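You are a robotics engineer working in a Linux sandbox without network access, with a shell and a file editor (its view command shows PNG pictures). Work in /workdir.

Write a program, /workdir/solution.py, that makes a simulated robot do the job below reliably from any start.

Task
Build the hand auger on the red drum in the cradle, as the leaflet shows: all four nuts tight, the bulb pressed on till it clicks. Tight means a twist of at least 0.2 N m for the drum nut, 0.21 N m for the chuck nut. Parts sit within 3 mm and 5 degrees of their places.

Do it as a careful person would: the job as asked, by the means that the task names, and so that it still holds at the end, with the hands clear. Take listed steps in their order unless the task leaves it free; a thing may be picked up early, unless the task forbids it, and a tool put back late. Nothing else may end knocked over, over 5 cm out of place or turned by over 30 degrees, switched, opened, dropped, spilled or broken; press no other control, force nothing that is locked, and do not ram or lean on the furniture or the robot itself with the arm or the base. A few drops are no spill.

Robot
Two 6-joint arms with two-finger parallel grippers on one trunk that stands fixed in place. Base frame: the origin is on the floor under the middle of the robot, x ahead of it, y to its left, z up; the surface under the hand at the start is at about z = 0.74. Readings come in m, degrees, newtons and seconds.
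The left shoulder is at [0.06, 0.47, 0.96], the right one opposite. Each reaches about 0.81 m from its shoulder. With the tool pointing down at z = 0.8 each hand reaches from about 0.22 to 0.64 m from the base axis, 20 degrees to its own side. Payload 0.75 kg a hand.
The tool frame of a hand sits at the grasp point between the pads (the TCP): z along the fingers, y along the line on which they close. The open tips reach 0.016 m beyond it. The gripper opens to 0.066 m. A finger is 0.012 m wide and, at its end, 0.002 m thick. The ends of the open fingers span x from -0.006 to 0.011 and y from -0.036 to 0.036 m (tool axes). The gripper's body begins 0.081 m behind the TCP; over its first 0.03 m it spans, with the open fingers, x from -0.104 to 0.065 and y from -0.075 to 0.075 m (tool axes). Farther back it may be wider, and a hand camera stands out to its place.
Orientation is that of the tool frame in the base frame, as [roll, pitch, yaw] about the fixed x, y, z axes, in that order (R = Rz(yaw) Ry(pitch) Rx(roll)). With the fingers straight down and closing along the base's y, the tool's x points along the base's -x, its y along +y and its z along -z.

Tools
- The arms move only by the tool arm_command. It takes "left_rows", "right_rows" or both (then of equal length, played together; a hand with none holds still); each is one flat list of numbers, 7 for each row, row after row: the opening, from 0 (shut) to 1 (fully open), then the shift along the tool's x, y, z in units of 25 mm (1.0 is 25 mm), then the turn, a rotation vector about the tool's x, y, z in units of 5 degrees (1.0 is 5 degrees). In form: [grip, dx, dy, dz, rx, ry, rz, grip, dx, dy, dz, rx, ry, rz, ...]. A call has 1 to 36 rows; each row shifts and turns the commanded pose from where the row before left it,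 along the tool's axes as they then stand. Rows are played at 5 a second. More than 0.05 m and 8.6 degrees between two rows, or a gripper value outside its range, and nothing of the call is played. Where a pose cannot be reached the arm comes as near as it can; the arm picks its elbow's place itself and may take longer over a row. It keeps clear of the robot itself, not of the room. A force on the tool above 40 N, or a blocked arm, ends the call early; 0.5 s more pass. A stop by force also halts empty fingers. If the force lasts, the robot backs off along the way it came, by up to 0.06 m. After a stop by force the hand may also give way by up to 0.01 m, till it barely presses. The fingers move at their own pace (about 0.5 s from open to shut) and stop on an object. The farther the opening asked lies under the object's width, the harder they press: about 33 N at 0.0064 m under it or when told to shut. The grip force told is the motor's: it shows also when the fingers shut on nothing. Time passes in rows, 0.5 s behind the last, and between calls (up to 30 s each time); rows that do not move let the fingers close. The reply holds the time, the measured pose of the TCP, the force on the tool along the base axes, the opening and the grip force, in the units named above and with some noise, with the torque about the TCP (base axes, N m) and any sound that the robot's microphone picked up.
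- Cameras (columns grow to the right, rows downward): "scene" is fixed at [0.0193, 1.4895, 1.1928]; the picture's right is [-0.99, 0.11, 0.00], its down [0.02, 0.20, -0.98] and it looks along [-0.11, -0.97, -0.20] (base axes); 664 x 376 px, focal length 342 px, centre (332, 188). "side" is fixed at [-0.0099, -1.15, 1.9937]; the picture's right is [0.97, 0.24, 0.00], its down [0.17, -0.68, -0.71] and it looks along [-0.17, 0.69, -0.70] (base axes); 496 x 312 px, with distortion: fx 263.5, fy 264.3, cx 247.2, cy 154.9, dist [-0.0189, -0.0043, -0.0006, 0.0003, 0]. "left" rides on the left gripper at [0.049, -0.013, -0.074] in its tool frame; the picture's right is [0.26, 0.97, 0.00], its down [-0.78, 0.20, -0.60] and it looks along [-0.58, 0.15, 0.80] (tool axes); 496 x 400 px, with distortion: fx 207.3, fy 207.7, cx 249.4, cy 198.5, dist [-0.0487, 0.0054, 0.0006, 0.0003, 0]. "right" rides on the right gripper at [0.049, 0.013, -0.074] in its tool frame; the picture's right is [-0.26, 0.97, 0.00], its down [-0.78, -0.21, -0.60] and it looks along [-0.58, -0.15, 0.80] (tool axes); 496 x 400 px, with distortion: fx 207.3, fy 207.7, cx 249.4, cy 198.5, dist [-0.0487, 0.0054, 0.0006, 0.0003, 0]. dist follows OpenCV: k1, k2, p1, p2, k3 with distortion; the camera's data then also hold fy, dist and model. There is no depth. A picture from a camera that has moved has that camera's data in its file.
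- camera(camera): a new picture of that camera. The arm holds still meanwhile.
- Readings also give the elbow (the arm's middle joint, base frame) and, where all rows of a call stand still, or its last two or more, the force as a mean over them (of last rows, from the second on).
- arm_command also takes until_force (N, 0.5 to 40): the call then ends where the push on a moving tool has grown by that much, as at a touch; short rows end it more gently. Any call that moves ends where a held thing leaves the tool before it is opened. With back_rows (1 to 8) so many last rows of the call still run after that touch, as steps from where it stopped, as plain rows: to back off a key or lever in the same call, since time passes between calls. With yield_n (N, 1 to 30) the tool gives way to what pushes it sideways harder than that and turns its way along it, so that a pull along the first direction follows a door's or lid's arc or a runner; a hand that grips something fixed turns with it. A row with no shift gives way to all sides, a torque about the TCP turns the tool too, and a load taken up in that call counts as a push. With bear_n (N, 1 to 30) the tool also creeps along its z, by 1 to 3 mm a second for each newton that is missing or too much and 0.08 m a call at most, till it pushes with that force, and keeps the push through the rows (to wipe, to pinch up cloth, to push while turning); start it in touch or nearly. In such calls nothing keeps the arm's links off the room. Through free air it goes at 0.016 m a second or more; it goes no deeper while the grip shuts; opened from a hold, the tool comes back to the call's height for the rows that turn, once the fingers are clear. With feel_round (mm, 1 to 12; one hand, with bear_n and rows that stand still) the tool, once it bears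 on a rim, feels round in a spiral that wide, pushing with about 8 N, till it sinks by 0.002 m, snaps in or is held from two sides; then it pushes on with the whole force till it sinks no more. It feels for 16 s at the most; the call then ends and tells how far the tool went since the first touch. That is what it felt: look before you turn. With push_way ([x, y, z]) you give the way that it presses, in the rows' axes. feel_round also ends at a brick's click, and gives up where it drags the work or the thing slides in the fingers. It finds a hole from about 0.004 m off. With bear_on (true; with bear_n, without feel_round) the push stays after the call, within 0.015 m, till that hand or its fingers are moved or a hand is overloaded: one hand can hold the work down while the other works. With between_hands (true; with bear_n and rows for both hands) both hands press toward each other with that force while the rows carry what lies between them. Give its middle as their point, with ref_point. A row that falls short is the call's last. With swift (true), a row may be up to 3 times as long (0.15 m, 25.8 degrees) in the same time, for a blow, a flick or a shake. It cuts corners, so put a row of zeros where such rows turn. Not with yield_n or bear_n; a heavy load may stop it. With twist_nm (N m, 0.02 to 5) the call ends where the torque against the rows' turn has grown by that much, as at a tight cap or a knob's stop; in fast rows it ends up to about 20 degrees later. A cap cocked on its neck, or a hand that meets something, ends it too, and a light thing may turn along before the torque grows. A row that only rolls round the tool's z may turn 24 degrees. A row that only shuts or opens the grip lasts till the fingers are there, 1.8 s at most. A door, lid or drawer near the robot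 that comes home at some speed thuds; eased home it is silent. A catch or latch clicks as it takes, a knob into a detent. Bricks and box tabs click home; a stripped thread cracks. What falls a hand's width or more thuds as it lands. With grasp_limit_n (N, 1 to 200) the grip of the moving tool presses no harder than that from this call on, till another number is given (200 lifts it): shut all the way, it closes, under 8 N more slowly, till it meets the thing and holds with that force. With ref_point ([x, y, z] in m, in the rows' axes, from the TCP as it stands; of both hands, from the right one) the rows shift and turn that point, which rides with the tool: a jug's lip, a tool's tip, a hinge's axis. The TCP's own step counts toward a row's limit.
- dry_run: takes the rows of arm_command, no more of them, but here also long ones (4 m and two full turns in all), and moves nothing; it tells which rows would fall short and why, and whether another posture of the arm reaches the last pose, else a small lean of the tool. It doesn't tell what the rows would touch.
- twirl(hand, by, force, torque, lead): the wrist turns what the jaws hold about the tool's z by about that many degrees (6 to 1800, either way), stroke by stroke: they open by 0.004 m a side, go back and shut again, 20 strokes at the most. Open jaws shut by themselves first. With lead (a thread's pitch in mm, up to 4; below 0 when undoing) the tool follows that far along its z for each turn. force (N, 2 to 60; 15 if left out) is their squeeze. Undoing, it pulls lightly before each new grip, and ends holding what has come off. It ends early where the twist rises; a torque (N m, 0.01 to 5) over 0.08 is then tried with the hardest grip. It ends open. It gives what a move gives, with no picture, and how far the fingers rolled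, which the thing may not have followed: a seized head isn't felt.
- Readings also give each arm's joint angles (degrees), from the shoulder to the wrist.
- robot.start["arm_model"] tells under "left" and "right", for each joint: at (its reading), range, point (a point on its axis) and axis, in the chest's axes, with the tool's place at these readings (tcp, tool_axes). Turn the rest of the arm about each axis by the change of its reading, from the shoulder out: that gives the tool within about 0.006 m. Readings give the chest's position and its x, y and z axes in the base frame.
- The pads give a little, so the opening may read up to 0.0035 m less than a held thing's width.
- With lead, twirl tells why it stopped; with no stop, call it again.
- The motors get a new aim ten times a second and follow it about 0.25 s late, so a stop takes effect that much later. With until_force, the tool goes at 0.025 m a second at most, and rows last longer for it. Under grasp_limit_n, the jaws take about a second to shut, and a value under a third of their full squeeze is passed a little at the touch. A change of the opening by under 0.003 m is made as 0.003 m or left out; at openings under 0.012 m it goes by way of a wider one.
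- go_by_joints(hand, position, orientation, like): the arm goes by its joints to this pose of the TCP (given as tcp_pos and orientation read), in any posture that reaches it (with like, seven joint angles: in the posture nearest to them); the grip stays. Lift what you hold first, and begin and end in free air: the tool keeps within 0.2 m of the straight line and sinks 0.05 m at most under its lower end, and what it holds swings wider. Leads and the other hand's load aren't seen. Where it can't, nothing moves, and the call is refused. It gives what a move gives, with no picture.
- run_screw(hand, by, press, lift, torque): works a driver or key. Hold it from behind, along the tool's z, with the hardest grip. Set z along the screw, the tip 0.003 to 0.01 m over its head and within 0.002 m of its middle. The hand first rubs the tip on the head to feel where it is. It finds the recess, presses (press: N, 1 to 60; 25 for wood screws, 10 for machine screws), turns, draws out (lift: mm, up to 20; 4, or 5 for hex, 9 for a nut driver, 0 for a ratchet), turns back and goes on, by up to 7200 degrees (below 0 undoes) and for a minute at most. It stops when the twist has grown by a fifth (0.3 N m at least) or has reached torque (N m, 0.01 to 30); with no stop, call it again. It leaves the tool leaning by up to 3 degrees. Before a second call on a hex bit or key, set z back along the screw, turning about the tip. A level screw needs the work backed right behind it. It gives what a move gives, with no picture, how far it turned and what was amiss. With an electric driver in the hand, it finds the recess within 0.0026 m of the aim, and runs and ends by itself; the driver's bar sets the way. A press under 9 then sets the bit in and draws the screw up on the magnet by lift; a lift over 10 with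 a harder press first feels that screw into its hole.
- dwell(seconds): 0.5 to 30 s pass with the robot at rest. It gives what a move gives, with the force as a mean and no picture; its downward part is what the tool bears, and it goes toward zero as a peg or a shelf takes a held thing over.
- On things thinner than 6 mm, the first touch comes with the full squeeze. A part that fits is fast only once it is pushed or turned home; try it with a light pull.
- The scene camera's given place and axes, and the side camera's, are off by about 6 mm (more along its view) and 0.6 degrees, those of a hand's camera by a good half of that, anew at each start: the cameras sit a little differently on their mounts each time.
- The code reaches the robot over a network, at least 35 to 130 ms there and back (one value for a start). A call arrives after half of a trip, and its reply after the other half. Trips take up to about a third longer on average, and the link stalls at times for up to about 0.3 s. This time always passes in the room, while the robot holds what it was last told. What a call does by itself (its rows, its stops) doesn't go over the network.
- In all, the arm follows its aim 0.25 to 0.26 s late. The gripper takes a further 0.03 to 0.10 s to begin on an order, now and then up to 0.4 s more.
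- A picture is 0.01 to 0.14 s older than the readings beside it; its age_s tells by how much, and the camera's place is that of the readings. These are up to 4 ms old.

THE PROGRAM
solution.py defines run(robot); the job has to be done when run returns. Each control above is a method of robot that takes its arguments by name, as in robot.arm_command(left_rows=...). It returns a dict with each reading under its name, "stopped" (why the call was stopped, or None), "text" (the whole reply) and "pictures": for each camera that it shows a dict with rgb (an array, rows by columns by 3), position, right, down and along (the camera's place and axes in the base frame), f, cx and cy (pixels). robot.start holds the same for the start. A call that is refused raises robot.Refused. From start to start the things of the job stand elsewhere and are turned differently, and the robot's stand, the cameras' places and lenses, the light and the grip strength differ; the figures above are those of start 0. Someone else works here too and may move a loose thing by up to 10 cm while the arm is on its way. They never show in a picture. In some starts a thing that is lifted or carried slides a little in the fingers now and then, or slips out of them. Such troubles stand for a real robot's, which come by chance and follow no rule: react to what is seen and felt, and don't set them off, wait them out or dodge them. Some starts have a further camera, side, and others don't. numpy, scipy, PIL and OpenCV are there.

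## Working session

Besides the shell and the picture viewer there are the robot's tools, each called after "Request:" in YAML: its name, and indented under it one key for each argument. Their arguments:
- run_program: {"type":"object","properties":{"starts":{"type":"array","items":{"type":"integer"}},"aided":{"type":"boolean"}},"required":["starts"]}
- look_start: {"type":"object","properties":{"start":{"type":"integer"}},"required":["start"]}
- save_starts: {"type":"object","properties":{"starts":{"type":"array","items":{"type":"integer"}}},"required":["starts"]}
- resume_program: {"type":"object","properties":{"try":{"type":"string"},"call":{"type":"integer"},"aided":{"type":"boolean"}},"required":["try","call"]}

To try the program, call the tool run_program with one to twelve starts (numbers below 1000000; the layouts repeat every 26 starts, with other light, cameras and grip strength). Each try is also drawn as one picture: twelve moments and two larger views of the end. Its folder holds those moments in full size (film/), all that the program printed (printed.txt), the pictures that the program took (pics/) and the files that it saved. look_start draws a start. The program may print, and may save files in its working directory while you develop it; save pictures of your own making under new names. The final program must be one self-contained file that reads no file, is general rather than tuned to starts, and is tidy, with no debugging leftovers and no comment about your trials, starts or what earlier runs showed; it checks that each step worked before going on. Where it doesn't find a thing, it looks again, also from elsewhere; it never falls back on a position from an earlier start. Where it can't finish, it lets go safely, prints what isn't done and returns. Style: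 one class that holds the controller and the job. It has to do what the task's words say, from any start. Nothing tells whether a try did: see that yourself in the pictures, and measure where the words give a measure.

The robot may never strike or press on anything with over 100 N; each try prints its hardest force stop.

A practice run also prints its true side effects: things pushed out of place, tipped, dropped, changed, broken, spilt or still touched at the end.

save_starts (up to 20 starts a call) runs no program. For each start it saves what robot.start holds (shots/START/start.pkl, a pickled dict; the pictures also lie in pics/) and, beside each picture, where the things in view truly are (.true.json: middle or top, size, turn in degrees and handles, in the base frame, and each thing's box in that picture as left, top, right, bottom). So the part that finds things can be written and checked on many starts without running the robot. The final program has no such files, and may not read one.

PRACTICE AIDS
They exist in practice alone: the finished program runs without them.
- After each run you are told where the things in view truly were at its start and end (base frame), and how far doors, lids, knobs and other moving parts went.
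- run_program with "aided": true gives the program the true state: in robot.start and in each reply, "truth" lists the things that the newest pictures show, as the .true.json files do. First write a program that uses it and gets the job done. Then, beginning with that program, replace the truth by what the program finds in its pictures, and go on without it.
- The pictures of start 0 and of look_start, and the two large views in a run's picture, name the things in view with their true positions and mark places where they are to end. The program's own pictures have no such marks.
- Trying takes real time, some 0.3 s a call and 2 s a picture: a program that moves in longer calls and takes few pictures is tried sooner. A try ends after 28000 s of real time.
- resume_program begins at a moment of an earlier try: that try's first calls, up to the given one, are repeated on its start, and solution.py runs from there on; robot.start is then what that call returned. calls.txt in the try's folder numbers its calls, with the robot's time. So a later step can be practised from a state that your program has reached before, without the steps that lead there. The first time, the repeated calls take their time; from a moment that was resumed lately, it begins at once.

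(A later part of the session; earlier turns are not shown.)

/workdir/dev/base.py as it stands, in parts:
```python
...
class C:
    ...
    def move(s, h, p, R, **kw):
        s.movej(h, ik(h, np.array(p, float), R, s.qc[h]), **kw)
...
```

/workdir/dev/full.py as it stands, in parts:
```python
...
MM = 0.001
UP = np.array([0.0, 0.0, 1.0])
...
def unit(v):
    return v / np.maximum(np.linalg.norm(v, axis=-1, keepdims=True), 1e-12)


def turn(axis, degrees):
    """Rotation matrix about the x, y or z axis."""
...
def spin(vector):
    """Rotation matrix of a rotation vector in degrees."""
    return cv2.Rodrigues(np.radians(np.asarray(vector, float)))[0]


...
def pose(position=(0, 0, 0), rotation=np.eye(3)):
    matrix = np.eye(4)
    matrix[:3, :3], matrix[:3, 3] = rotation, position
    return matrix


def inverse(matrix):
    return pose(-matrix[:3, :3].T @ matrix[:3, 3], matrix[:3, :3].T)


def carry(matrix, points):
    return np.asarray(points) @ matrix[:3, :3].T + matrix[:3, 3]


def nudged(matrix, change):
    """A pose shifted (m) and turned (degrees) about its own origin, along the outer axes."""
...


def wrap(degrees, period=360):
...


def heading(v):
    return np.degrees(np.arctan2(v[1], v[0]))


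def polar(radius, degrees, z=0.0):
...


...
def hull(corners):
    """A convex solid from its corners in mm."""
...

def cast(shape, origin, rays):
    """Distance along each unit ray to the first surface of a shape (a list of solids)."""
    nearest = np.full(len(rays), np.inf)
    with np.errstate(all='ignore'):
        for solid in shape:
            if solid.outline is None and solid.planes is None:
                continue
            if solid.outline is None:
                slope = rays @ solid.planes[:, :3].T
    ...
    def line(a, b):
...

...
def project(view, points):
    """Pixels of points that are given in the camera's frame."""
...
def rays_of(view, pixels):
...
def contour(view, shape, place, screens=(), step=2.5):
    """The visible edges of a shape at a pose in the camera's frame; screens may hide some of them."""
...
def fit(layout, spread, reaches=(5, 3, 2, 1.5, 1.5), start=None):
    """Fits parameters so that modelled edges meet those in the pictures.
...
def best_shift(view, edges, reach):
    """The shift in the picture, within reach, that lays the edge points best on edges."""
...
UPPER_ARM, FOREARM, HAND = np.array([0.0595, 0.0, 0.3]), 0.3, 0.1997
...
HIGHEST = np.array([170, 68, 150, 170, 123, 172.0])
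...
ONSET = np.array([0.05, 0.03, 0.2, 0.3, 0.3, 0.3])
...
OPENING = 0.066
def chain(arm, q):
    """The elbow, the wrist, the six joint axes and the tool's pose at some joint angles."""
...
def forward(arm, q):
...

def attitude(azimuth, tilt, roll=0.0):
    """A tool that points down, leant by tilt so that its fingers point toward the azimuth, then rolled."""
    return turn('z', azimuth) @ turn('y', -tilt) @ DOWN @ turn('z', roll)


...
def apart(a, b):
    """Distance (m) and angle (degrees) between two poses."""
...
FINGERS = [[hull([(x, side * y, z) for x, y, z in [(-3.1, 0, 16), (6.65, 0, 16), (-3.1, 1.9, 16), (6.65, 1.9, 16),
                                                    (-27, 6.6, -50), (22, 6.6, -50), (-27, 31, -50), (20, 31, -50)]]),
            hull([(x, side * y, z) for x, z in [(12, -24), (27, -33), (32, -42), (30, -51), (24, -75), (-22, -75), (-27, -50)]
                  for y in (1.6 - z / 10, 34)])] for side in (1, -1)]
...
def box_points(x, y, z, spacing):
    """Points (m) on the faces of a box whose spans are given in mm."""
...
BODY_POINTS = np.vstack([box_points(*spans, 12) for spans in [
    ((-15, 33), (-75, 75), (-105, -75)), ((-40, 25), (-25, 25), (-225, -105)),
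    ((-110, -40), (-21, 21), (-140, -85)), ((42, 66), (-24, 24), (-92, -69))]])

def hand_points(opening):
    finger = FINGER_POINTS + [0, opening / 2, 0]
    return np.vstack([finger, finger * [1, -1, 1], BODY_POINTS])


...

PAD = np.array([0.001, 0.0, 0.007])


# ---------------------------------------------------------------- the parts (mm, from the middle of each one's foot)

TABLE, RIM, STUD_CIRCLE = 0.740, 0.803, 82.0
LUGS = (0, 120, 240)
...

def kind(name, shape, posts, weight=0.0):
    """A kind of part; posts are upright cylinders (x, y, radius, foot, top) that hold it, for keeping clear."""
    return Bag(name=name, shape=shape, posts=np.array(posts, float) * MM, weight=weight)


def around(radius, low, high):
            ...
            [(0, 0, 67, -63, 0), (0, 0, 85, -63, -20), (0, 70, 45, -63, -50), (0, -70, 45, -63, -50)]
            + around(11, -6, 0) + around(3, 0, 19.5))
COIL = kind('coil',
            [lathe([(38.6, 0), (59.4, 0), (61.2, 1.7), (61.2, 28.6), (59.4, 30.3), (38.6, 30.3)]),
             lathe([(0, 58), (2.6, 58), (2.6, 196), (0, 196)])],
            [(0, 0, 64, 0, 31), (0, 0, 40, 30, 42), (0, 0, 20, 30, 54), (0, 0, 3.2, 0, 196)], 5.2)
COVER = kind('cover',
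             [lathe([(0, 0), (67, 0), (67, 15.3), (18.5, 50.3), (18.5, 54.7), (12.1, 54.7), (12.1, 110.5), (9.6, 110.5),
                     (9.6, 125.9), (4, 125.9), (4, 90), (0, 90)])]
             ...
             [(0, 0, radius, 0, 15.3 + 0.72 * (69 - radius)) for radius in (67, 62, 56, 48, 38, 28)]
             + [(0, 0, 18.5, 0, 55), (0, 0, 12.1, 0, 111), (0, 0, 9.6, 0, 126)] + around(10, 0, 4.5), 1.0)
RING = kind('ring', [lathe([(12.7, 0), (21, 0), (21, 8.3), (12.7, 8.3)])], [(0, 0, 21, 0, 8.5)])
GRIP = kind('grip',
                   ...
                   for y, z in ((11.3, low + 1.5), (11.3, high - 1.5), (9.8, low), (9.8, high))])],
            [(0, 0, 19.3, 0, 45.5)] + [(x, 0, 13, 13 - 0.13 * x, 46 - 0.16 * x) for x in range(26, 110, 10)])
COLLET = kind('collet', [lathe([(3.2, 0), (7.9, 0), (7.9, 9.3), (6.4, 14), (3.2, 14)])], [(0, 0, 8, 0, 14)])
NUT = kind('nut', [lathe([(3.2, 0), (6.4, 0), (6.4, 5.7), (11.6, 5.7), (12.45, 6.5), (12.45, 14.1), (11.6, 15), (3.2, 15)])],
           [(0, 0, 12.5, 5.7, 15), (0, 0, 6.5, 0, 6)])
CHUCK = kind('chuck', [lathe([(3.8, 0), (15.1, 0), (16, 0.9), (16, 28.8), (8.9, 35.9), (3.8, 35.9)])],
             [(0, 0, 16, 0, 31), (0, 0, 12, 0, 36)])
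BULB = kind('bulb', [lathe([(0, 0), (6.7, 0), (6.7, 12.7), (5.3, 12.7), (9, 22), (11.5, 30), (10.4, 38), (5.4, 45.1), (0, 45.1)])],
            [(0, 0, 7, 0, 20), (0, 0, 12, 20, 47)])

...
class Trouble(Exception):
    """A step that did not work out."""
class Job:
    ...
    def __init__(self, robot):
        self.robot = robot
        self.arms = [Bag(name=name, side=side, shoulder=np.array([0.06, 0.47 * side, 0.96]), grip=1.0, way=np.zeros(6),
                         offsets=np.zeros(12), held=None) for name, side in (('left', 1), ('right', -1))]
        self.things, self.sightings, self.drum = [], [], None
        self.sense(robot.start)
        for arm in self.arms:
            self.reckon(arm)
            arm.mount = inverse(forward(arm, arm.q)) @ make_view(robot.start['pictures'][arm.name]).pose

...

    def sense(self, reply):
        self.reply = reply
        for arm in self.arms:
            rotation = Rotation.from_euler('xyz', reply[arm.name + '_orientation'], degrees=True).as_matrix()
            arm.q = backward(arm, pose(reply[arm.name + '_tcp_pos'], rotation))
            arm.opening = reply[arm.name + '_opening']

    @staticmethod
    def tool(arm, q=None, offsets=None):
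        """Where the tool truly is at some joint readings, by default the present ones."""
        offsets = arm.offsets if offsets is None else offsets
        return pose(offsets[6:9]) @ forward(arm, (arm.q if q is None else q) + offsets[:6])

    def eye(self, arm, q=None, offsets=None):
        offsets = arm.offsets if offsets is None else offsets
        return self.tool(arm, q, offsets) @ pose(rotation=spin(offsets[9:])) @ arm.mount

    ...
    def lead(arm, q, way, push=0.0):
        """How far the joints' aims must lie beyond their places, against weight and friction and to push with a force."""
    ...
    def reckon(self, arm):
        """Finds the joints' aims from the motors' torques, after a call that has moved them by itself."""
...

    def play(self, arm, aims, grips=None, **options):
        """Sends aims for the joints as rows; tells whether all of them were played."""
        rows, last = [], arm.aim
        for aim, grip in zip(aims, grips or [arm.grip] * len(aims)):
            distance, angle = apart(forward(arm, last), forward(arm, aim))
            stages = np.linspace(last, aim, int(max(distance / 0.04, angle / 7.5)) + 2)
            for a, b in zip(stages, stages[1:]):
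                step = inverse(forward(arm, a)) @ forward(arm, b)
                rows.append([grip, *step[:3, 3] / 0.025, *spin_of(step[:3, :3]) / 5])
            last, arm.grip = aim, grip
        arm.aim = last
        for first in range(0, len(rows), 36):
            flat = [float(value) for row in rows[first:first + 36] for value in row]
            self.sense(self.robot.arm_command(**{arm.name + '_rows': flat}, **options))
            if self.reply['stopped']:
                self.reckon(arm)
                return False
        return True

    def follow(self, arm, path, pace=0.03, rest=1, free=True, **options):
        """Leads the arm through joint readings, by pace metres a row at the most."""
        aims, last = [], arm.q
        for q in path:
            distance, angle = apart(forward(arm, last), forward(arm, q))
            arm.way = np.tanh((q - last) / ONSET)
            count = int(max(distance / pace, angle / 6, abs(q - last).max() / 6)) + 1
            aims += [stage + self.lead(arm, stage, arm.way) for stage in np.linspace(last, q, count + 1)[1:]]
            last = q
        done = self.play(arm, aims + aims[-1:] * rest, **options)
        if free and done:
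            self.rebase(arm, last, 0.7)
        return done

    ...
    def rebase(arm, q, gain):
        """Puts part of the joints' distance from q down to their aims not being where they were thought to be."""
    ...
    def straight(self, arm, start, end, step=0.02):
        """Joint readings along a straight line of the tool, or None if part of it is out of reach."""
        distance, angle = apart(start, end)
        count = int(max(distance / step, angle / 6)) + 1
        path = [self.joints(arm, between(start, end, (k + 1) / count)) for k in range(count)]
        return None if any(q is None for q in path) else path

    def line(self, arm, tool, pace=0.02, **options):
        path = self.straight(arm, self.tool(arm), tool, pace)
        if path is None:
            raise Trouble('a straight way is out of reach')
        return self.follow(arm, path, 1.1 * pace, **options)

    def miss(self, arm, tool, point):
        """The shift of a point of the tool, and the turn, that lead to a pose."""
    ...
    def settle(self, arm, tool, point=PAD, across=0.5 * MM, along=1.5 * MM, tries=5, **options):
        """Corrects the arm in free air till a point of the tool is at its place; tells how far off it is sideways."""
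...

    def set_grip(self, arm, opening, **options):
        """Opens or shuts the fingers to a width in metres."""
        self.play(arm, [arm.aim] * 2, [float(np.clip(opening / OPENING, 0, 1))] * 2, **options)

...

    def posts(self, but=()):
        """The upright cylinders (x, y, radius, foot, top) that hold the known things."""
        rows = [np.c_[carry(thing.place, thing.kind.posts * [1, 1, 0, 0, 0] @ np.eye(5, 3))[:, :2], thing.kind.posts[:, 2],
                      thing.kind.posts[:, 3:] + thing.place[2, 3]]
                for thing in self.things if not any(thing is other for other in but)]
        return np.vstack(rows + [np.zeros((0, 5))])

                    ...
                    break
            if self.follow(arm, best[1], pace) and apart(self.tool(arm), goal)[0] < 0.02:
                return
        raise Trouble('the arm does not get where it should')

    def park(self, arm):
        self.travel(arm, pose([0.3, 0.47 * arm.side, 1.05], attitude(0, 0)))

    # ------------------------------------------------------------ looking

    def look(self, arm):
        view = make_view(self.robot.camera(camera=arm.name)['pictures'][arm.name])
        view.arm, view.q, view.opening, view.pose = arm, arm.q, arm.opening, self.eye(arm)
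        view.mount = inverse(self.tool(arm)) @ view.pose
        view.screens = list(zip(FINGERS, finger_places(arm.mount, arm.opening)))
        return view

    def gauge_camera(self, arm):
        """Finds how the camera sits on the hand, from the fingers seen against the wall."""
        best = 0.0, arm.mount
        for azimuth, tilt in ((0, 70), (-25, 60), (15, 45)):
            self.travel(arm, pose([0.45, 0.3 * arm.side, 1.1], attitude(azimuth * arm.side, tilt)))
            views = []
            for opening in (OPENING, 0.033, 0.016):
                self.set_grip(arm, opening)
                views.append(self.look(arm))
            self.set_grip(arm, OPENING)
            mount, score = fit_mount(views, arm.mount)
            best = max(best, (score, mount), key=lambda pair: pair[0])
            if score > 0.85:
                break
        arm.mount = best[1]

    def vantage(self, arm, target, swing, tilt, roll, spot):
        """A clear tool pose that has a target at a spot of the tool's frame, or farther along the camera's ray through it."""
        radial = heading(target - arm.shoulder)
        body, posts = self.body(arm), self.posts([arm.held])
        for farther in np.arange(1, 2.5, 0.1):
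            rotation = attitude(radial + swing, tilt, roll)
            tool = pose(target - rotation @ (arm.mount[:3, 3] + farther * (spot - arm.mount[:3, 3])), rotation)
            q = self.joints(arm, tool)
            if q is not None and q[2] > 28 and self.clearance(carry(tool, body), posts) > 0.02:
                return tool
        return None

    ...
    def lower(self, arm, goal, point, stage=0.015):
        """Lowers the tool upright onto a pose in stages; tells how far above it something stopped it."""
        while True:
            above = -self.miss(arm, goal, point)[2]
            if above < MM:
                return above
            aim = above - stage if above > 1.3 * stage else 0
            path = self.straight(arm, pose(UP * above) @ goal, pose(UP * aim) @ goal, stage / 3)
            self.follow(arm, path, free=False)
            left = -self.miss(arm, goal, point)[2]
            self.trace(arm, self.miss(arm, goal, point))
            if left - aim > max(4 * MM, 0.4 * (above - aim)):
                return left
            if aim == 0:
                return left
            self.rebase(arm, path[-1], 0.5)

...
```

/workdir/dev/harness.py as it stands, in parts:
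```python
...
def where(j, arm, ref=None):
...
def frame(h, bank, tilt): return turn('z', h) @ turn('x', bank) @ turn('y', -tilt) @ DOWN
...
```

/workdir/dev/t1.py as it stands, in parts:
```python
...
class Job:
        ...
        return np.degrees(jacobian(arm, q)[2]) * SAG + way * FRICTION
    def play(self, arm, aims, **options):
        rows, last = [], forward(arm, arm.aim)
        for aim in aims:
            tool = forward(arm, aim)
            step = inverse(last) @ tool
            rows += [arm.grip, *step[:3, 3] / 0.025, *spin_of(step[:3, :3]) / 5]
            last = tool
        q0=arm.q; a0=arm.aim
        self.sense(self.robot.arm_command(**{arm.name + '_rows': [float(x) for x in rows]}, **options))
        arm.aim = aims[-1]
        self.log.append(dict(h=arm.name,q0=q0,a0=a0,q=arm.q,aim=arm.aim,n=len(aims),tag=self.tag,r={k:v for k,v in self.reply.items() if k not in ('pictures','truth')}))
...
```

```bash
cd /workdir; mkdir -p old; cp -r dev old/dev_a; cp dev/harness.py dev/harness_old.py
python3 - <<'E'
import re
p='/workdir/dev/kin.py'; s=open(p).read()
s=s.replace('''def attitude(azimuth''','''def strain(q):
    """How badly an arm does fine work at some joint angles: stretched, with a straight wrist or near a joint's end."""
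    if q is None:
        return np.inf
    return max(0, 45 - q[2]) / 15 + max(0, 30 - q[4]) / 10 + abs(q[3]) / 120 + np.maximum(abs(q) - HIGHEST + 12, 0)[3:].sum() / 6


def attitude(azimuth''')
open(p,'w').write(s)
p='/workdir/dev/hand.py'; s=open(p).read()
s=s.replace('''

def hand_points''','''
FOREARM_POINTS = box_points((-32, 32), (-32, 32), (-290, 25), 32)
PAD, NIP, TIP = np.array([[1, 0, 7], [3, 0, 12.5], [6.65, 0, 16]]) * MM
FLANK = np.array([0.4, 11.6, -6]) * MM


def hand_points''').replace('''

PAD = np.array([0.001, 0.0, 0.007])
''','''

def hand_at(place, point, azimuth, tilt):
    """The tool's pose that has a point of the tool at a place."""
    rotation = attitude(azimuth, tilt)
    return pose(place - rotation @ point, rotation)


def flank_at(place, facing, lean, side):
    """The tool's pose that has a finger's outer flank upright at a place, seen from an azimuth, and leant along it."""
    normal, along = unit(np.array([0, side, 0.441])), unit(np.array([0, -0.441 * side, 1]))
    inward, down = -polar(1, facing), turn('z', facing) @ turn('x', -lean) @ -UP
    rotation = np.c_[inward, down, np.cross(inward, down)] @ np.c_[normal, along, np.cross(normal, along)].T
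    return pose(place - rotation @ (FLANK * [1, side, 1]), rotation)
''')
open(p,'w').write(s)
p='/workdir/dev/geo.py'; s=open(p).read()
s=s.replace('''def cast(''','''def placed(shape, place):
    """The solids of an upright shape, moved to a place."""
    return [hull(carry(place, solid.points) / MM) if solid.outline is None else Bag(outline=solid.outline, at=carry(place, solid.at))
            for solid in shape]


def cast(''')
open(p,'w').write(s)
p='/workdir/dev/shapes.py'; s=open(p).read()
s=s.replace('''def kind(name, shape, posts, weight=0.0):
    """A kind of part; posts are upright cylinders (x, y, radius, foot, top) that hold it, for keeping clear."""
    return Bag(name=name, shape=shape, posts=np.array(posts, float) * MM, weight=weight)''','''def kind(name, shape, posts, width=0.0, hold=0.0, pad=PAD, tilt=35, period=0, weight=0.0):
    """A kind of part.

    Posts are upright cylinders (x, y, radius, foot, top) that hold it, for keeping clear. It is gripped across its width with a
    point of the pads at the height hold, best with the hand at that tilt. It looks the same after a turn by its period.
    """
    return Bag(name=name, shape=shape, posts=np.array(posts, float) * MM, width=width * MM, hold=hold * MM, pad=pad, tilt=tilt,
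               period=period, weight=weight)''')
s=s.replace("+ around(11, -6, 0) + around(3, 0, 19.5))","+ around(11, -6, 0) + around(3, 0, 19.5), period=120)")
s=s.replace("(0, 0, 3.2, 0, 196)], 5.2)","(0, 0, 3.2, 0, 196)],\n            5.2, 175, tilt=25, weight=5.2)\nCABLE = COIL.shape[1:]")
s=s.replace("around(10, 0, 4.5), 1.0)","around(10, 0, 4.5),\n             24.2, 97, tilt=45, period=120, weight=1.0)")
s=s.replace("[(0, 0, 21, 0, 8.5)])","[(0, 0, 21, 0, 8.5)], 42, 6.5, NIP, 45)")
s=s.replace("for x in range(26, 110, 10)])","for x in range(26, 110, 10)],\n            38.2, 28, tilt=42, period=360, weight=0.8)")
s=s.replace("[(0, 0, 8, 0, 14)])","[(0, 0, 8, 0, 14)], 15.8, 7, NIP, 40)")
s=s.replace("(0, 0, 6.5, 0, 6)])","(0, 0, 6.5, 0, 6)], 24.9, 13, NIP)")
s=s.replace("(0, 0, 12, 0, 36)])","(0, 0, 12, 0, 36)], 32, 19, tilt=40)")
s=s.replace("(0, 0, 12, 20, 47)])","(0, 0, 12, 20, 47)], 23, 30, tilt=40)")
open(p,'w').write(s)

p='/workdir/dev/job_0.py'; s=open(p).read()
a=s.index("    def follow(self"); b=s.index("    @staticmethod\n    def rebase")
s=s[:a]+'''    def drive(self, arm, steps, rest=0, **options):
        """Plays steps of joint readings and pushes; a row before each turning back takes up the big joints' friction."""
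        aims, last = [], arm.q
        for q, push in steps:
            if q is None:
                raise Trouble('a way is out of reach')
            if abs(q - last).max() > 1e-6:
                way = np.tanh((q - last) / ONSET)
                if abs(way - arm.way)[1:3].max() > 0.6:
                    aims.append(last + self.lead(arm, last, way, push))
                arm.way = way
            aims.append(q + self.lead(arm, q, arm.way, push))
            last = q
        return self.play(arm, aims + aims[-1:] * rest, **options)

    def follow(self, arm, path, pace=0.03, rest=1, gain=0.7):
        """Leads the arm through joint readings, by pace metres a row at the most."""
        stages = [arm.q]
        for q in path:
            distance, angle = apart(forward(arm, stages[-1]), forward(arm, q))
            count = int(max(distance / pace, angle / 6.5, abs(q - stages[-1]).max() / 6.5)) + 1
            stages += list(np.linspace(stages[-1], q, count + 1)[1:])
        done = self.drive(arm, [(q, 0.0) for q in stages[1:]], rest)
        if done:
            self.rebase(arm, stages[-1], gain)
        return done

'''+s[b:]
s=s.replace('''            if self.reply['stopped']:
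                self.reckon(arm)
                return False''','''            if self.reply['stopped']:
                self.reckon(arm)
            if arm.held and (arm.opening < 0.5 * arm.held.kind.width or 'left the tool' in (self.reply['stopped'] or '')):
                thing, arm.held = arm.held, None
                thing.place = pose([*(self.tool(arm) @ thing.grasp)[:2, 3], TABLE])
                raise Trouble(f'the {thing.kind.name} slipped out of the fingers')
            if self.reply['stopped']:
                return False''')
s=s.replace('''    def play(self, arm, aims, grips=None, **options):''','''    def play(self, arm, aims, **options):''')
s=s.replace('''        for aim, grip in zip(aims, grips or [arm.grip] * len(aims)):''','''        for aim in aims:''').replace("rows.append([grip, ","rows.append([arm.grip, ").replace("last, arm.grip = aim, grip","last = aim")
s=s.replace('''    def set_grip(self, arm, opening, **options):
        """Opens or shuts the fingers to a width in metres."""
        self.play(arm, [arm.aim] * 2, [float(np.clip(opening / OPENING, 0, 1))] * 2, **options)''','''    def set_grip(self, arm, opening, rows=2):
        """Opens or shuts the fingers to a width in metres; with no rows, that happens in the next move."""
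        arm.grip = float(np.clip(opening / OPENING, 0, 1))
        self.play(arm, [arm.aim] * rows)''')
s=s.replace('''    def line(self, arm, tool, pace=0.02, **options):
        path = self.straight(arm, self.tool(arm), tool, pace)
        if path is None:
            raise Trouble('a straight way is out of reach')
        return self.follow(arm, path, 1.1 * pace, **options)
''','''    def line(self, arm, tool, pace=0.02):
        return self.follow(arm, self.straight(arm, self.tool(arm), tool, pace), 1.1 * pace)
''').replace('''or None if part of it is out of reach."""
        distance''','''or None if part of it is out of reach."""
        distance''').replace('''"""Joint readings along a straight line of the tool, or None if part of it is out of reach."""''','''"""Joint readings along a straight line of the tool."""''').replace('''        return None if any(q is None for q in path) else path
''','''        if any(q is None for q in path):
            raise Trouble('a straight way is out of reach')
        return path
''')
a=s.index("    def posts(self"); b=s.index("    # ------------------------------------------------------------ looking")
s=s[:a]+'''    def posts(self, arm, but=()):
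        """The upright cylinders (x, y, radius, foot, top) that hold the known things and the other hand."""
        rows = [posts_of(thing.kind, thing.place) for thing in self.things if not any(thing is other for other in (arm.held, *but))]
        other = self.other(arm)
        if not other.parked:
            middles = carry(self.tool(other), HAND_BALLS[:, :3])
            rows.append(np.c_[middles[:, :2], HAND_BALLS[:, 3], np.zeros(len(middles)), middles[:, 2] + HAND_BALLS[:, 3]])
        return np.vstack(rows + [np.zeros((0, 5))])

    def other(self, arm):
        return self.arms[arm.side > 0]

    def clearance(self, points, posts):
        """How far some points are from the table, the clutter on it, the leaflets, the robot's stand and the posts."""
        x, z = points[:, 0], points[:, 2]
        room = min(z.min() - TABLE, 0.8 * (0.75 + 0.72 * (z - TABLE) - x).min(), np.maximum(x - 0.165, z - 0.9).min())
        return min(room, self.clutter_room(points), room_among(points, posts))

    def room(self, arm, q, body, posts):
        """How clear some points of the tool, and the forearm, are at some joint readings."""
        elbow, wrist, axes, tool = chain(arm, q + arm.offsets[:6])
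        forearm = wrist + FOREARM_POINTS @ [np.cross(axes[4], axes[3]), axes[4], axes[3]]
        return min(self.clearance(carry(tool, body) + arm.offsets[6:9], posts), room_among(forearm + arm.offsets[6:9], posts))

    def body(self, arm):
        """Points on the hand and on what it holds, in the tool's frame."""
        if not arm.held:
            return hand_points(max(arm.opening, arm.grip * OPENING))
        return np.vstack([hand_points(arm.opening), carry(arm.held.grasp, post_points(arm.held.kind.posts))])

    def raised(self, arm, tool, height):
        """The joint readings with the tool lifted to a height, and drawn in as far as reach demands."""
        inward = unit((arm.shoulder - tool[:3, 3]) * [1, 1, 0])
        for back in np.arange(0, 0.2, 0.01):
            q = self.joints(arm, pose(UP * max(height - tool[2, 3], 0) + back * inward) @ tool)
            if q is not None:
                return q
        return self.joints(arm, tool)

    def route(self, arm, goal):
        """Joint readings at the corners of the lowest clear way to a pose, or of the least tight one."""
        here, body, posts, last = self.tool(arm), self.body(arm), self.posts(arm), self.joints(arm, goal)
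        ends = [(here, self.room(arm, arm.q, body, posts)), (goal, self.room(arm, last, body, posts))]

        def shortfall(q):
            tool = self.tool(arm, q)
            need = min(0.025, *(room - MM + 0.2 * apart(tool, end)[0] for end, room in ends))
            floor = min(0.83, TABLE - 0.02 + 1.5 * min(np.linalg.norm((tool - end)[:2, 3]) for end, _ in ends))
            return max(need - self.room(arm, q, body, posts), floor - (body @ tool[2, :3]).min() - tool[2, 3])

        best = np.inf, None
        for height in np.r_[0, np.arange(min(here[2, 3], goal[2, 3]) + 0.03, 1.25, 0.03)]:
            corners = [self.raised(arm, tool, height) for tool in (here, goal) if tool[2, 3] < height]
            corners = [arm.q] + [q for q in corners if q is not None] + [last]
            short = 0.0
            for a, b in zip(corners, corners[1:]):
                for q in np.linspace(a, b, 2 + int((abs(b - a) / [2, 2, 2, 4, 4, 6]).max()))[1:]:
                    short = short if short >= best[0] else max(short, shortfall(q))
            if short < best[0]:
                best = short, corners[1:]
            if short <= 0:
                break
        return best[1]

    def travel(self, arm, goal, pace=0.035, alone=True):
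        """Takes the tool to a pose; unless it is to stay, the other arm first gets out of the way."""
        if self.joints(arm, goal) is None:
            raise Trouble('a place is out of reach')
        if alone:
            self.park(self.other(arm))
        arm.parked = False
        for _ in range(3):
            if self.follow(arm, self.route(arm, goal), pace) and apart(self.tool(arm), goal)[0] < 0.02:
                return
        raise Trouble('the arm does not get where it should')

    def park(self, arm):
        if not arm.parked:
            self.travel(arm, pose([0.3, 0.47 * arm.side, 1.05], attitude(0, 0)), alone=False)
            arm.parked = True

'''+s[b:]
s=s.replace("offsets=np.zeros(12), held=None)","offsets=np.zeros(12), held=None, parked=False)")
s=s.replace("body, posts = self.body(arm), self.posts([arm.held])\n        for farther","body, posts = self.body(arm), self.posts(arm)\n        for farther").replace("self.clearance(carry(tool, body), posts) > 0.02:","self.room(arm, q, body, posts) > 0.02:")
s=s.replace("    def gauge_camera(self, arm):\n        \"\"\"Finds how the camera sits on the hand, from the fingers seen against the wall.\"\"\"\n","    def gauge_camera(self, arm):\n        \"\"\"Finds how the camera sits on the hand, from the fingers seen against the wall.\"\"\"\n")
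open(p,'w').write(s)
p='/workdir/dev/hand.py'; s=open(p).read()
s=s.replace("PAD, NIP, TIP =","""HAND_BALLS = np.array([(0, 0, 0, 35), (0, 0, -45, 60), (0, 0, -90, 80), (-80, 0, -110, 45), (0, 0, -150, 50), (0, 0, -210, 50)]) * MM
PAD, NIP, TIP =""")
open(p,'w').write(s)
E
cat >> dev/shapes.py <<'E'

TILTS, AZIMUTHS = np.arange(-50, 101, 5), np.arange(0, 360, 5)
ATTITUDES = np.array([[attitude(azimuth, tilt) for azimuth in AZIMUTHS] for tilt in TILTS])


def upright(place):
    return place[2, 2] > 0.95


def post_points(posts):
    return np.array([[x, y, 0] + polar(radius, angle, z) for x, y, radius, foot, top in posts for angle in range(0, 360, 20)
                     for z in np.linspace(foot, top, 2 + int((top - foot) / 0.02))])


def posts_of(kind, place):
    """The posts that hold a part at a place."""
    if upright(place):
        middles = carry(place, kind.posts[:, :3] * [1, 1, 0])
        return np.c_[middles[:, :2], kind.posts[:, 2], kind.posts[:, 3:] + place[2, 3]]
    points = carry(place, post_points(kind.posts))
    middle = points[:, :2].mean(0)
    return np.array([[*middle, np.linalg.norm(points[:, :2] - middle, axis=1).max(), TABLE, points[:, 2].max()]])


def room_among(points, posts, most=0.03):
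    """How far some points are from some posts, up to a distance that no longer matters."""
    low, high = points.min(0) - most, points.max(0) + most
    near = ((posts[:, :2] + posts[:, 2:3] > low[:2]) & (posts[:, :2] - posts[:, 2:3] < high[:2])).all(1)
    posts = posts[near & (posts[:, 4] > low[2])]
    points = points[points[:, 2] < posts[:, 4].max(initial=0) + most, None]
    radial = np.hypot(points[..., 0] - posts[:, 0], points[..., 1] - posts[:, 1]) - posts[:, 2]
    return np.maximum(radial, np.maximum(points[..., 2] - posts[:, 4], posts[:, 3] - points[..., 2])).min(initial=most)
E
cat > dev/job_1.py <<'E'

    # ------------------------------------------------------------ choosing grasps

    def stance(self, arm, tools, opening, posts, tips=0.5 * MM):
        """The cost of having the tool at all of some poses, the lowest first; it is endless where that cannot be done."""
        joints = [self.joints(arm, tool) for tool in tools]
        cost = max(map(strain, joints))
        if cost == np.inf:
            return cost
        points = hand_points(opening)
        room = self.room(arm, joints[0], points[points[:, 2] < -0.005], posts)
        if room < 2.5 * MM:
            return np.inf
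        tip_room = self.clearance(carry(tools[0], points[points[:, 2] >= -0.005]), posts)
        return np.inf if tip_room < tips else cost + max(0, 0.014 - room) * 130 + max(0, 0.004 - tip_room) * 100

    def holds(self, arm, thing, places, tilts, margin):
        """The cost of each grasp, by tilt and azimuth in the part's frame, for holding a part at all of some places."""
        kind, posts = thing.kind, self.posts(arm, [thing])
        rotations = places[0][:3, :3] @ ATTITUDES
        wrists = carry(places[0], UP * kind.hold) - rotations @ (kind.pad + HAND * UP)
        likely = (np.linalg.norm(wrists - arm.shoulder, axis=2) < 0.61) & (abs(rotations[..., 2, 1]) < 0.2) & tilts[:, None]
        likely &= (rotations[..., 2, :] @ BODY_POINTS[::7].T).min(2) + carry(places[0], UP * kind.hold)[2] > TABLE
        costs = np.full(likely.shape, np.inf)
        for i, k in zip(*np.nonzero(likely)):
            grasp = hand_at(UP * kind.hold, kind.pad, AZIMUTHS[k], TILTS[i])
            costs[i, k] = self.stance(arm, [place @ grasp for place in places], kind.width + margin, posts)
            if costs[i, k] < np.inf and room_among(carry(grasp, hand_points(kind.width + margin)), kind.posts) < 2 * MM:
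                costs[i, k] = np.inf
        return costs

    def best_grasp(self, thing, starts, ends, spin_cost):
        """The cheapest (cost, arm, tilt, azimuth) for taking a part from one place to another, given the arms' holds there."""
        best = np.inf, None, 0, 0
        for arm, start, end in zip(self.arms, starts, ends):
            later = (end[:, None, :] + spin_cost(AZIMUTHS[None, :] - AZIMUTHS[:, None])).min(2)
            costs = start + later + abs(TILTS - thing.kind.tilt)[:, None] / 30
            i, k = np.unravel_index(costs.argmin(), costs.shape)
            if costs[i, k] < best[0]:
                best = costs[i, k], arm, TILTS[i], AZIMUTHS[k]
        return best

    def table_holds(self, thing, place, tilts):
        return [self.holds(arm, thing, [place, pose(UP * HOVER) @ place], tilts, 0.012) for arm in self.arms]

    def plan(self, thing, goal):
        """How to take a part to a goal: (arm, tilt, azimuth, where to), which may be a place on the table on the way."""
        tilts = (TILTS >= 10) & (TILTS <= 55) if upright(thing.place) else np.full(len(TILTS), True)
        starts = self.table_holds(thing, thing.place, tilts)
        ends = [self.holds(arm, thing, goal.places, tilts, 0.004) for arm in self.arms]
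        cost, *best = *self.best_grasp(thing, starts, ends, goal.spin_cost), goal
        for place in self.resting_places(thing) if cost > 4.5 else ():
            rest = self.goal(thing, place, 0.0, HOVER)
            holds = self.table_holds(thing, place, tilts)
            first, *way = self.best_grasp(thing, starts, holds, rest.spin_cost)
            total = first + min(self.best_grasp(thing, holds, ends, goal.spin_cost)[0], 30) + 2
            if total < cost:
                cost, best = total, [*way, rest]
            if cost < 6.5:
                break
        if cost == np.inf:
            raise Trouble(f'there is no way to grip the {thing.kind.name}')
        return best

    @staticmethod
    def goal(thing, place, low, high, free=False):
        """A place for a part, reached from between two heights above it; a free part may be turned there afterwards."""
        period = thing.kind.period if upright(place) else 360

        def spin_cost(turned):
            off = abs(wrap(turned, period or 5))
            return np.where(off < 2.5, 0.0, 0.5 + off / 120 if free else np.inf)

        return Bag(place=place, places=[pose(UP * low) @ place, pose(UP * high) @ place], spin_cost=spin_cost)

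    def resting_places(self, thing):
        """Clear places on the table where both hands get at a part, the best first."""
        posts, radius = self.posts(self.arms[0], [thing]), thing.kind.posts[0, 2]
        spots = []
        for spot in [np.array([x, y, TABLE]) for x in np.arange(0.24, 0.5, 0.02) for y in np.arange(-0.3, 0.3, 0.02)]:
            room = self.free_room(spot, posts) - radius
            if room > 0.025:
                far = max(np.linalg.norm((spot - arm.shoulder)[:2]) for arm in self.arms)
                spots.append((10 * max(far, 0.52) - 25 * min(room, 0.07), spot))
        chosen = []
        for _, spot in sorted(spots, key=lambda pair: pair[0]):
            if len(chosen) < 4 and all(np.linalg.norm(spot - other) > 0.05 for other in chosen):
                chosen.append(spot)
        yaws = (-60, 120, -30, 150, 60, -120, 0, 180, 90, -90) if thing.kind.period == 360 else (0,)
        places = [pose(spot, turn('z', yaw)) for spot in chosen for yaw in yaws]
        if not upright(thing.place):
            places += [pose(spot + UP * radius, turn('z', yaw) @ turn('y', 90)) for spot in chosen[:2] for yaw in (140, -40, -140)]
        return [place for place in places if self.clearance(
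            carry(place, post_points(thing.kind.posts)) * [1, 1, 0] + UP * (TABLE + 0.012), posts) > 0.011]

    # ------------------------------------------------------------ handling parts

    def refine(self, thing, views, spread=(4 * MM, 4 * MM, 3 * MM), reach=12):
        """Fits a resting thing's place to some views; tells how well its edges were met."""
        shape, place = thing.kind.shape, thing.place
        anchor = UP * thing.kind.posts[0, 4] / 2
        normal, offset = np.diag(1 / np.array(spread) ** 2), np.zeros(3)
        for view in views:
            seen = inverse(view.pose) @ place
            edges = contour(view, shape, seen, view.screens)
            if len(edges.local) > 10:
                middle = carry(seen, anchor)
                ray = view.pose[:3, :3] @ rays_of(view, project(view, middle) + best_shift(view, edges, reach)[0])
                across = (np.eye(3) - np.outer(ray, ray)) * (view.focal[0] / np.linalg.norm(middle)) ** 2
                normal += across
                offset += across @ (view.pose[:3, 3] - carry(place, anchor))

        def moved(x):
            return pose(x[:3]) @ place @ pose(rotation=spin(x[3:]))

        lean = 0.3 if place[2, 2] > 0.999 else 4
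        found = fit(lambda x: [(view, shape, inverse(view.pose) @ moved(x), view.screens) for view in views],
                    [*spread, lean, lean, 3 if thing.kind.period else 0.001], (4, 3, 2, 1.5, 1.5),
                    np.r_[np.linalg.solve(normal, offset), 0, 0, 0])
        if found.score > 0.45:
            thing.place = moved(found.x)
        return found

    @staticmethod
    def regrasped(thing, change):
        """A held part's pose in the tool after it has shifted and turned between the pads."""
        pivot = pose(thing.kind.pad)
        return nudged(pivot, change) @ inverse(pivot) @ thing.grasp

    def gauge_grasp(self, arm):
        """Fits how the held part sits in the fingers, also where it has slid in them."""
        view, thing = self.look(arm), arm.held

        def layout(x):
            return [(view, thing.kind.shape, inverse(view.mount) @ self.regrasped(thing, x), view.screens)]

        found = fit(layout, [1.5 * MM, 0.5 * MM, 1.5 * MM, 0.7, 1.5, 0.7], (5, 4, 3, 2, 1.5, 1.5))
        if found.score < 0.6:
            slid = [fit(layout, [4 * MM, 0.5 * MM, 4 * MM, 1.5, 6, 1.5], (8, 6, 4, 3, 2, 1.5, 1.5), [x, 0, z, 0, pitch, 0])
                    for x, z, pitch in ((0, 0, 0), (0.003, 0.003, 0), (-0.003, 0.003, 0), (0, 0, 7), (0, 0, -7))]
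            found = max([found] + slid, key=lambda result: result.score - 0.05 * (result is not found))
        thing.grasp = self.regrasped(thing, found.x)
        return found

    def pick(self, arm, thing, tilt, azimuth):
        """Grips a part and lifts it; tells whether it was still where it had been seen."""
        kind = thing.kind
        grasp = hand_at(UP * kind.hold, kind.pad, azimuth, tilt)
        self.set_grip(arm, kind.width + 0.012, 0)
        self.travel(arm, pose(UP * HOVER) @ thing.place @ grasp)
        views = [self.look(arm)]
        if self.refine(thing, views).score < 0.45:
            return False
        self.line(arm, pose(UP * 0.004) @ thing.place @ grasp, 0.01)
        views.append(self.look(arm))
        if self.refine(thing, views, reach=6).score < 0.45:
            self.line(arm, pose(UP * HOVER) @ self.tool(arm), 0.01)
            return False
        self.settle(arm, thing.place @ grasp, kind.pad, MM, MM, 4)
        thing.grasp = inverse(self.tool(arm)) @ thing.place
        thing.grasp[1, 3] -= carry(thing.grasp, UP * kind.hold)[1]
        self.set_grip(arm, 0, 4)
        if abs(arm.opening - kind.width + MM) < 0.004:
            arm.held = thing
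        else:
            self.set_grip(arm, kind.width + 0.012)
        self.line(arm, pose(UP * 0.03) @ self.tool(arm), 0.008)
        if arm.held:
            self.gauge_grasp(arm)
        return bool(arm.held)

    def bring(self, arm, goal):
        """Carries the held part to above a goal, turned as suits the arm; tells by how much it is turned."""
        thing = arm.held
        posts, costs = self.posts(arm), goal.spin_cost(AZIMUTHS)
        for k in np.flatnonzero(costs < np.inf):
            tools = [place @ pose(rotation=turn('z', AZIMUTHS[k])) @ inverse(thing.grasp) for place in goal.places]
            costs[k] += self.stance(arm, tools, thing.kind.width + 0.004, posts, -2 * MM)
        if costs.min() == np.inf:
            raise Trouble(f'the {thing.kind.name} sits badly in the fingers')
        turned = pose(rotation=turn('z', AZIMUTHS[costs.argmin()]))
        self.travel(arm, goal.places[1] @ turned @ inverse(thing.grasp), 0.028)
        self.gauge_grasp(arm)
        return turned

    def lower(self, arm, goal, point, stage=0.015):
        """Lowers the tool upright onto a pose in stages; tells how far above it something stopped it."""
        above = -self.miss(arm, goal, point)[2]
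        while above > MM:
            aim = above - stage if above > 1.3 * stage else 0
            path = self.straight(arm, pose(UP * above) @ goal, pose(UP * aim) @ goal, stage / 3)
            self.follow(arm, path, gain=0)
            start, above = above, -self.miss(arm, goal, point)[2]
            if aim == 0 or above - aim > max(4 * MM, 0.4 * (start - aim)):
                break
            self.rebase(arm, path[-1], 0.5)
        return above

    def release(self, arm, place, margin=0.008):
        """Lets go of the held part, which is now at a place, and lifts the hand off it."""
        thing, arm.held = arm.held, None
        thing.place = place
        self.drive(arm, [(arm.q, 0.0)])
        self.set_grip(arm, thing.kind.width + margin)
        self.follow(arm, [self.raised(arm, self.tool(arm), self.tool(arm)[2, 3] + rise) for rise in (0.01, 0.02, 0.035)], 0.012)

    def set_down(self, arm, goal):
        """Stands the held part on the table."""
        place = goal.place @ self.bring(arm, goal)
        self.lower(arm, pose(-UP * 0.007) @ place @ inverse(arm.held.grasp), arm.held.kind.pad, 0.012)
        self.release(arm, place)

    def fetch(self, thing, goal):
        """Gets a part into the fingers of an arm that can take it to a goal, by way of the table where it must."""
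        for _ in range(7):
            self.find(thing)
            arm, tilt, azimuth, target = self.plan(thing, goal)
            if self.pick(arm, thing, tilt, azimuth):
                if target is goal:
                    return arm
                self.set_down(arm, target)
        raise Trouble(f'the {thing.kind.name} could not be picked up')
E
cat > dev/job_2.py <<'E'

    # ------------------------------------------------------------ putting parts on the drum

    def add(self, thing, seat):
        """Counts a part as built in, at a place in the drum's frame."""
        thing.seat, thing.place = seat, self.drum.place @ seat

    def built(self):
        """The shape of what has been built, without the coil."""
        return sum((placed(thing.kind.shape, thing.seat) for thing in self.things if thing.seat is not None and thing.kind is not COIL), [])

    def post_witness(self, arm, target):
        """Brings the other hand's camera to where it sees a point from the side; tells that arm, or None."""
        other = self.other(arm)
        self.set_grip(other, OPENING, 0)
        ahead = heading(self.tool(arm)[:3, 1]) - 90
        for swing in sorted((-30, -15, 0, 15, 30), key=lambda s: abs(wrap(heading(target - other.shoulder) + s - ahead - 90, 180))):
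            tool = self.vantage(other, target, swing, 42, 0, np.array([-0.02, 0, 0.085]))
            if tool is not None and np.linalg.norm(tool[:3, 3] - target) < 0.2:
                self.travel(other, tool, alone=False)
                other.skew = None
                return other
        return None

    def inspect(self, arm, witness=None):
        """Fits the drum's place as an arm reckons it, the cable's place in the drum and the held part's place in the fingers."""
        views = [self.look(looker) for looker in (arm, witness) if looker]
        tool, shape, thing, middle = self.tool(arm), self.built(), arm.held, pose(self.drum.place[:3, 3] + UP * 0.1)
        coil = next((other for other in self.things if other.kind is COIL and other.seat is not None), None)
        fingers = [(FINGERS[k], tool @ pose([0, side * arm.opening / 2, 0])) for k, side in enumerate((1, -1))]

        def layout(x):
            drum, items = nudged(self.drum.place, x), []
            bodies = [(shape, drum)] + ([(CABLE, drum @ pose([*x[6:8], 0]) @ coil.seat)] if coil else [])
            bodies += [(thing.kind.shape, tool @ self.regrasped(thing, x[8:14]))] if thing else []
            for view in views:
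                eye = inverse(view.pose if view.arm is arm else nudged(middle, x[14:]) @ inverse(middle) @ view.pose)
                seen = [(solids, eye @ place) for solids, place in bodies]
                screens = view.screens + [(solids, eye @ place) for solids, place in fingers if view.arm is not arm]
                items += [(view, *body, screens + [other for other in seen if other is not body]) for body in seen]
            return items

        spread = [2 * MM] * 3 + [0.4, 0.4, 2] + [MM] * 2 + [MM, 0.4 * MM, MM, 0.5, 1, 0.5] + [3 * MM] * 3 + [0.5] * 3
        start, found = np.zeros(20), None
        if witness:
            view, solids, place, screens = next(item for item in layout(start) if item[0].arm is witness)
            shift = best_shift(view, contour(view, solids, place, screens, 4), 14)[0]
            start[14:17] = -view.pose[:3, :2] @ shift * place[2, 3] / view.focal[0]
        for yaw in (0, -2.5, 2.5):
            start[5] = yaw
            result = fit(layout, spread, (7, 5, 3, 2, 1.5, 1.5), start)
            found = result if found is None or result.scores[0] > found.scores[0] else found
            if found.scores[0] > 0.6:
                break
        if thing:
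            thing.grasp = self.regrasped(thing, found.x[8:14])
        if coil:
            self.add(coil, pose([*found.x[6:8], 0]) @ coil.seat)
        found.site = nudged(self.drum.place, found.x)
        return found

    def on_cable(self, seat):
        """A seat moved sideways onto the cable."""
        coil = next(thing for thing in self.things if thing.kind is COIL)
        return pose([*coil.seat[:2, 3], seat[2, 3]], seat[:3, :3])

    def dock(self, arm, witness, seat, level, depth, cable=False, mouth=0.0, turning=(0.5, 0.5, 0.5)):
        """Lines the held part up above a level where it meets something, and lowers it past that by some depth.

        The seat is its place in the drum's frame, the level a height above that, and the mouth the height on the part that
        meets the other thing. It tells the tool's pose for the part on its seat.
        """
        thing, site = arm.held, self.drum.place
        for attempt in range(8):
            if attempt or -self.miss(arm, site @ seat @ inverse(thing.grasp), PAD)[2] > level + 0.012:
                self.line(arm, pose(UP * (level + 0.006)) @ site @ seat @ inverse(thing.grasp), 0.012)
            site = self.inspect(arm, witness).site
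            seat = self.on_cable(seat) if cable else seat
            goal, point = site @ seat @ inverse(thing.grasp), carry(thing.grasp, UP * mouth)
            goal = pose(polar(0.3 * MM * max(attempt - 1, 0), heading(goal[:3, 1]) + 90 + 160 * attempt)) @ goal
            self.settle(arm, pose(UP * (level + 0.003)) @ goal, point, 0.4 * MM, turning=turning)
            left = self.lower(arm, pose(UP * (level - depth)) @ goal, point, 0.005)
            if left < depth - 0.004:
                return goal
        raise Trouble(f'the {thing.kind.name} does not go on')

    def seat_coil(self, thing):
        seat = pose(-UP * 0.019)
        goal = self.goal(thing, self.drum.place @ seat, 0.0, 0.055)
        arm = self.fetch(thing, goal)
        seat = seat @ self.bring(arm, goal)
        tool, foot = self.drum.place @ seat @ inverse(thing.grasp), thing.grasp[:3, 3]
        for attempt in range(5):
            self.line(arm, pose(UP * 0.026) @ tool, 0.008)
            self.gauge_grasp(arm)
            tool = pose(polar(1.5 * MM * (attempt > 1), 120 * attempt)) @ self.drum.place @ seat @ inverse(thing.grasp)
            self.settle(arm, pose(UP * 0.026) @ tool, foot, 0.7 * MM, 2 * MM)
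            if self.lower(arm, pose(-UP * 0.005) @ tool, foot) < 0.011:
                self.release(arm, self.drum.place @ seat, 0.025)
                return self.add(thing, seat)
        raise Trouble('the coil does not go into the drum')

    def seat_cover(self, thing):
        goal = self.goal(thing, self.drum.place, 0.0, 0.195)
        arm = self.fetch(thing, goal)
        seat = self.bring(arm, goal)
        witness = self.post_witness(arm, self.drum.place[:3, 3] + UP * 0.07)
        tool = self.dock(arm, witness, seat, 0.13, 0.055, True, 0.06)
        self.lower(arm, pose(UP * 0.03) @ tool, thing.grasp[:3, 3])
        tool = self.dock(arm, witness, seat, 0.0205, 0.01, turning=(0.5, 0.5, 1.5))
        if self.lower(arm, pose(-UP * 0.004) @ tool, thing.grasp[:3, 3], 0.008) > 0.007:
            raise Trouble('the cover does not sit on the drum')
        self.release(arm, self.drum.place, 0.012)
        self.add(thing, np.eye(4))

    def slide_on(self, thing, height, level, drop=0.0, cable=False, yaw=0.0):
        """Puts a part over the cable and slides it down to a height above the drum's rim; it tightly fits from a level on."""
        seat = pose(UP * height, turn('z', yaw))
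        goal = self.goal(thing, self.drum.place @ seat, drop, CABLE_TOP + 0.015 - height, True)
        arm = self.fetch(thing, goal)
        seat = seat @ self.bring(arm, goal)
        witness = self.post_witness(arm, self.drum.place[:3, 3] + UP * (level - 0.015))
        tool = self.dock(arm, witness, seat, level - height, 0.009, cable)
        body, posts = hand_points(thing.kind.width + 0.008), self.posts(arm)
        low = next((z for z in np.arange(0, drop, 0.002) if self.clearance(carry(pose(UP * z) @ tool, body), posts) > 2 * MM), drop)
        self.lower(arm, pose(UP * (low or -0.004)) @ tool, thing.grasp[:3, 3], 0.012)
        self.release(arm, self.drum.place @ seat)
        self.add(thing, self.on_cable(seat) if cable else seat)
        return arm
E
python3 - <<'E'
p='/workdir/dev/shapes.py'; s=open(p).read()
s=s.replace("TABLE, RIM, STUD_CIRCLE = 0.740, 0.803, 82.0","TABLE, RIM, STUD_CIRCLE, CABLE_TOP, HOVER = 0.740, 0.803, 82.0, 0.177, 0.04")
open(p,'w').write(s)
E
sed -n 1,30p dev/job_0.py; python3 -c "
import sys; sys.path.insert(0,'/workdir/dev')
import os; os.system('/workdir/dev/mk.sh')
from full import *
print(len(hand_points(.03)), len(FOREARM_POINTS))"
```

```text
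# ---------------------------------------------------------------- the job

OFFSET_SPREAD = np.array([1.5, 1.5, 2, 3, 3, 3, 0.006, 0.006, 0.006, 0.25, 0.25, 0.25])


class Trouble(Exception):
    """A step that did not work out."""


class Job:
    """The controller of the two arms and the steps of building the auger."""

    def __init__(self, robot):
        self.robot = robot
        self.arms = [Bag(name=name, side=side, shoulder=np.array([0.06, 0.47 * side, 0.96]), grip=1.0, way=np.zeros(6),
                         offsets=np.zeros(12), held=None, parked=False) for name, side in (('left', 1), ('right', -1))]
        self.things, self.sightings, self.drum = [], [], None
        self.sense(robot.start)
        for arm in self.arms:
            self.reckon(arm)
            arm.mount = inverse(forward(arm, arm.q)) @ make_view(robot.start['pictures'][arm.name]).pose

    # ------------------------------------------------------------ moving

    def sense(self, reply):
        self.reply = reply
        for arm in self.arms:
            rotation = Rotation.from_euler('xyz', reply[arm.name + '_orientation'], degrees=True).as_matrix()
1172 90
```

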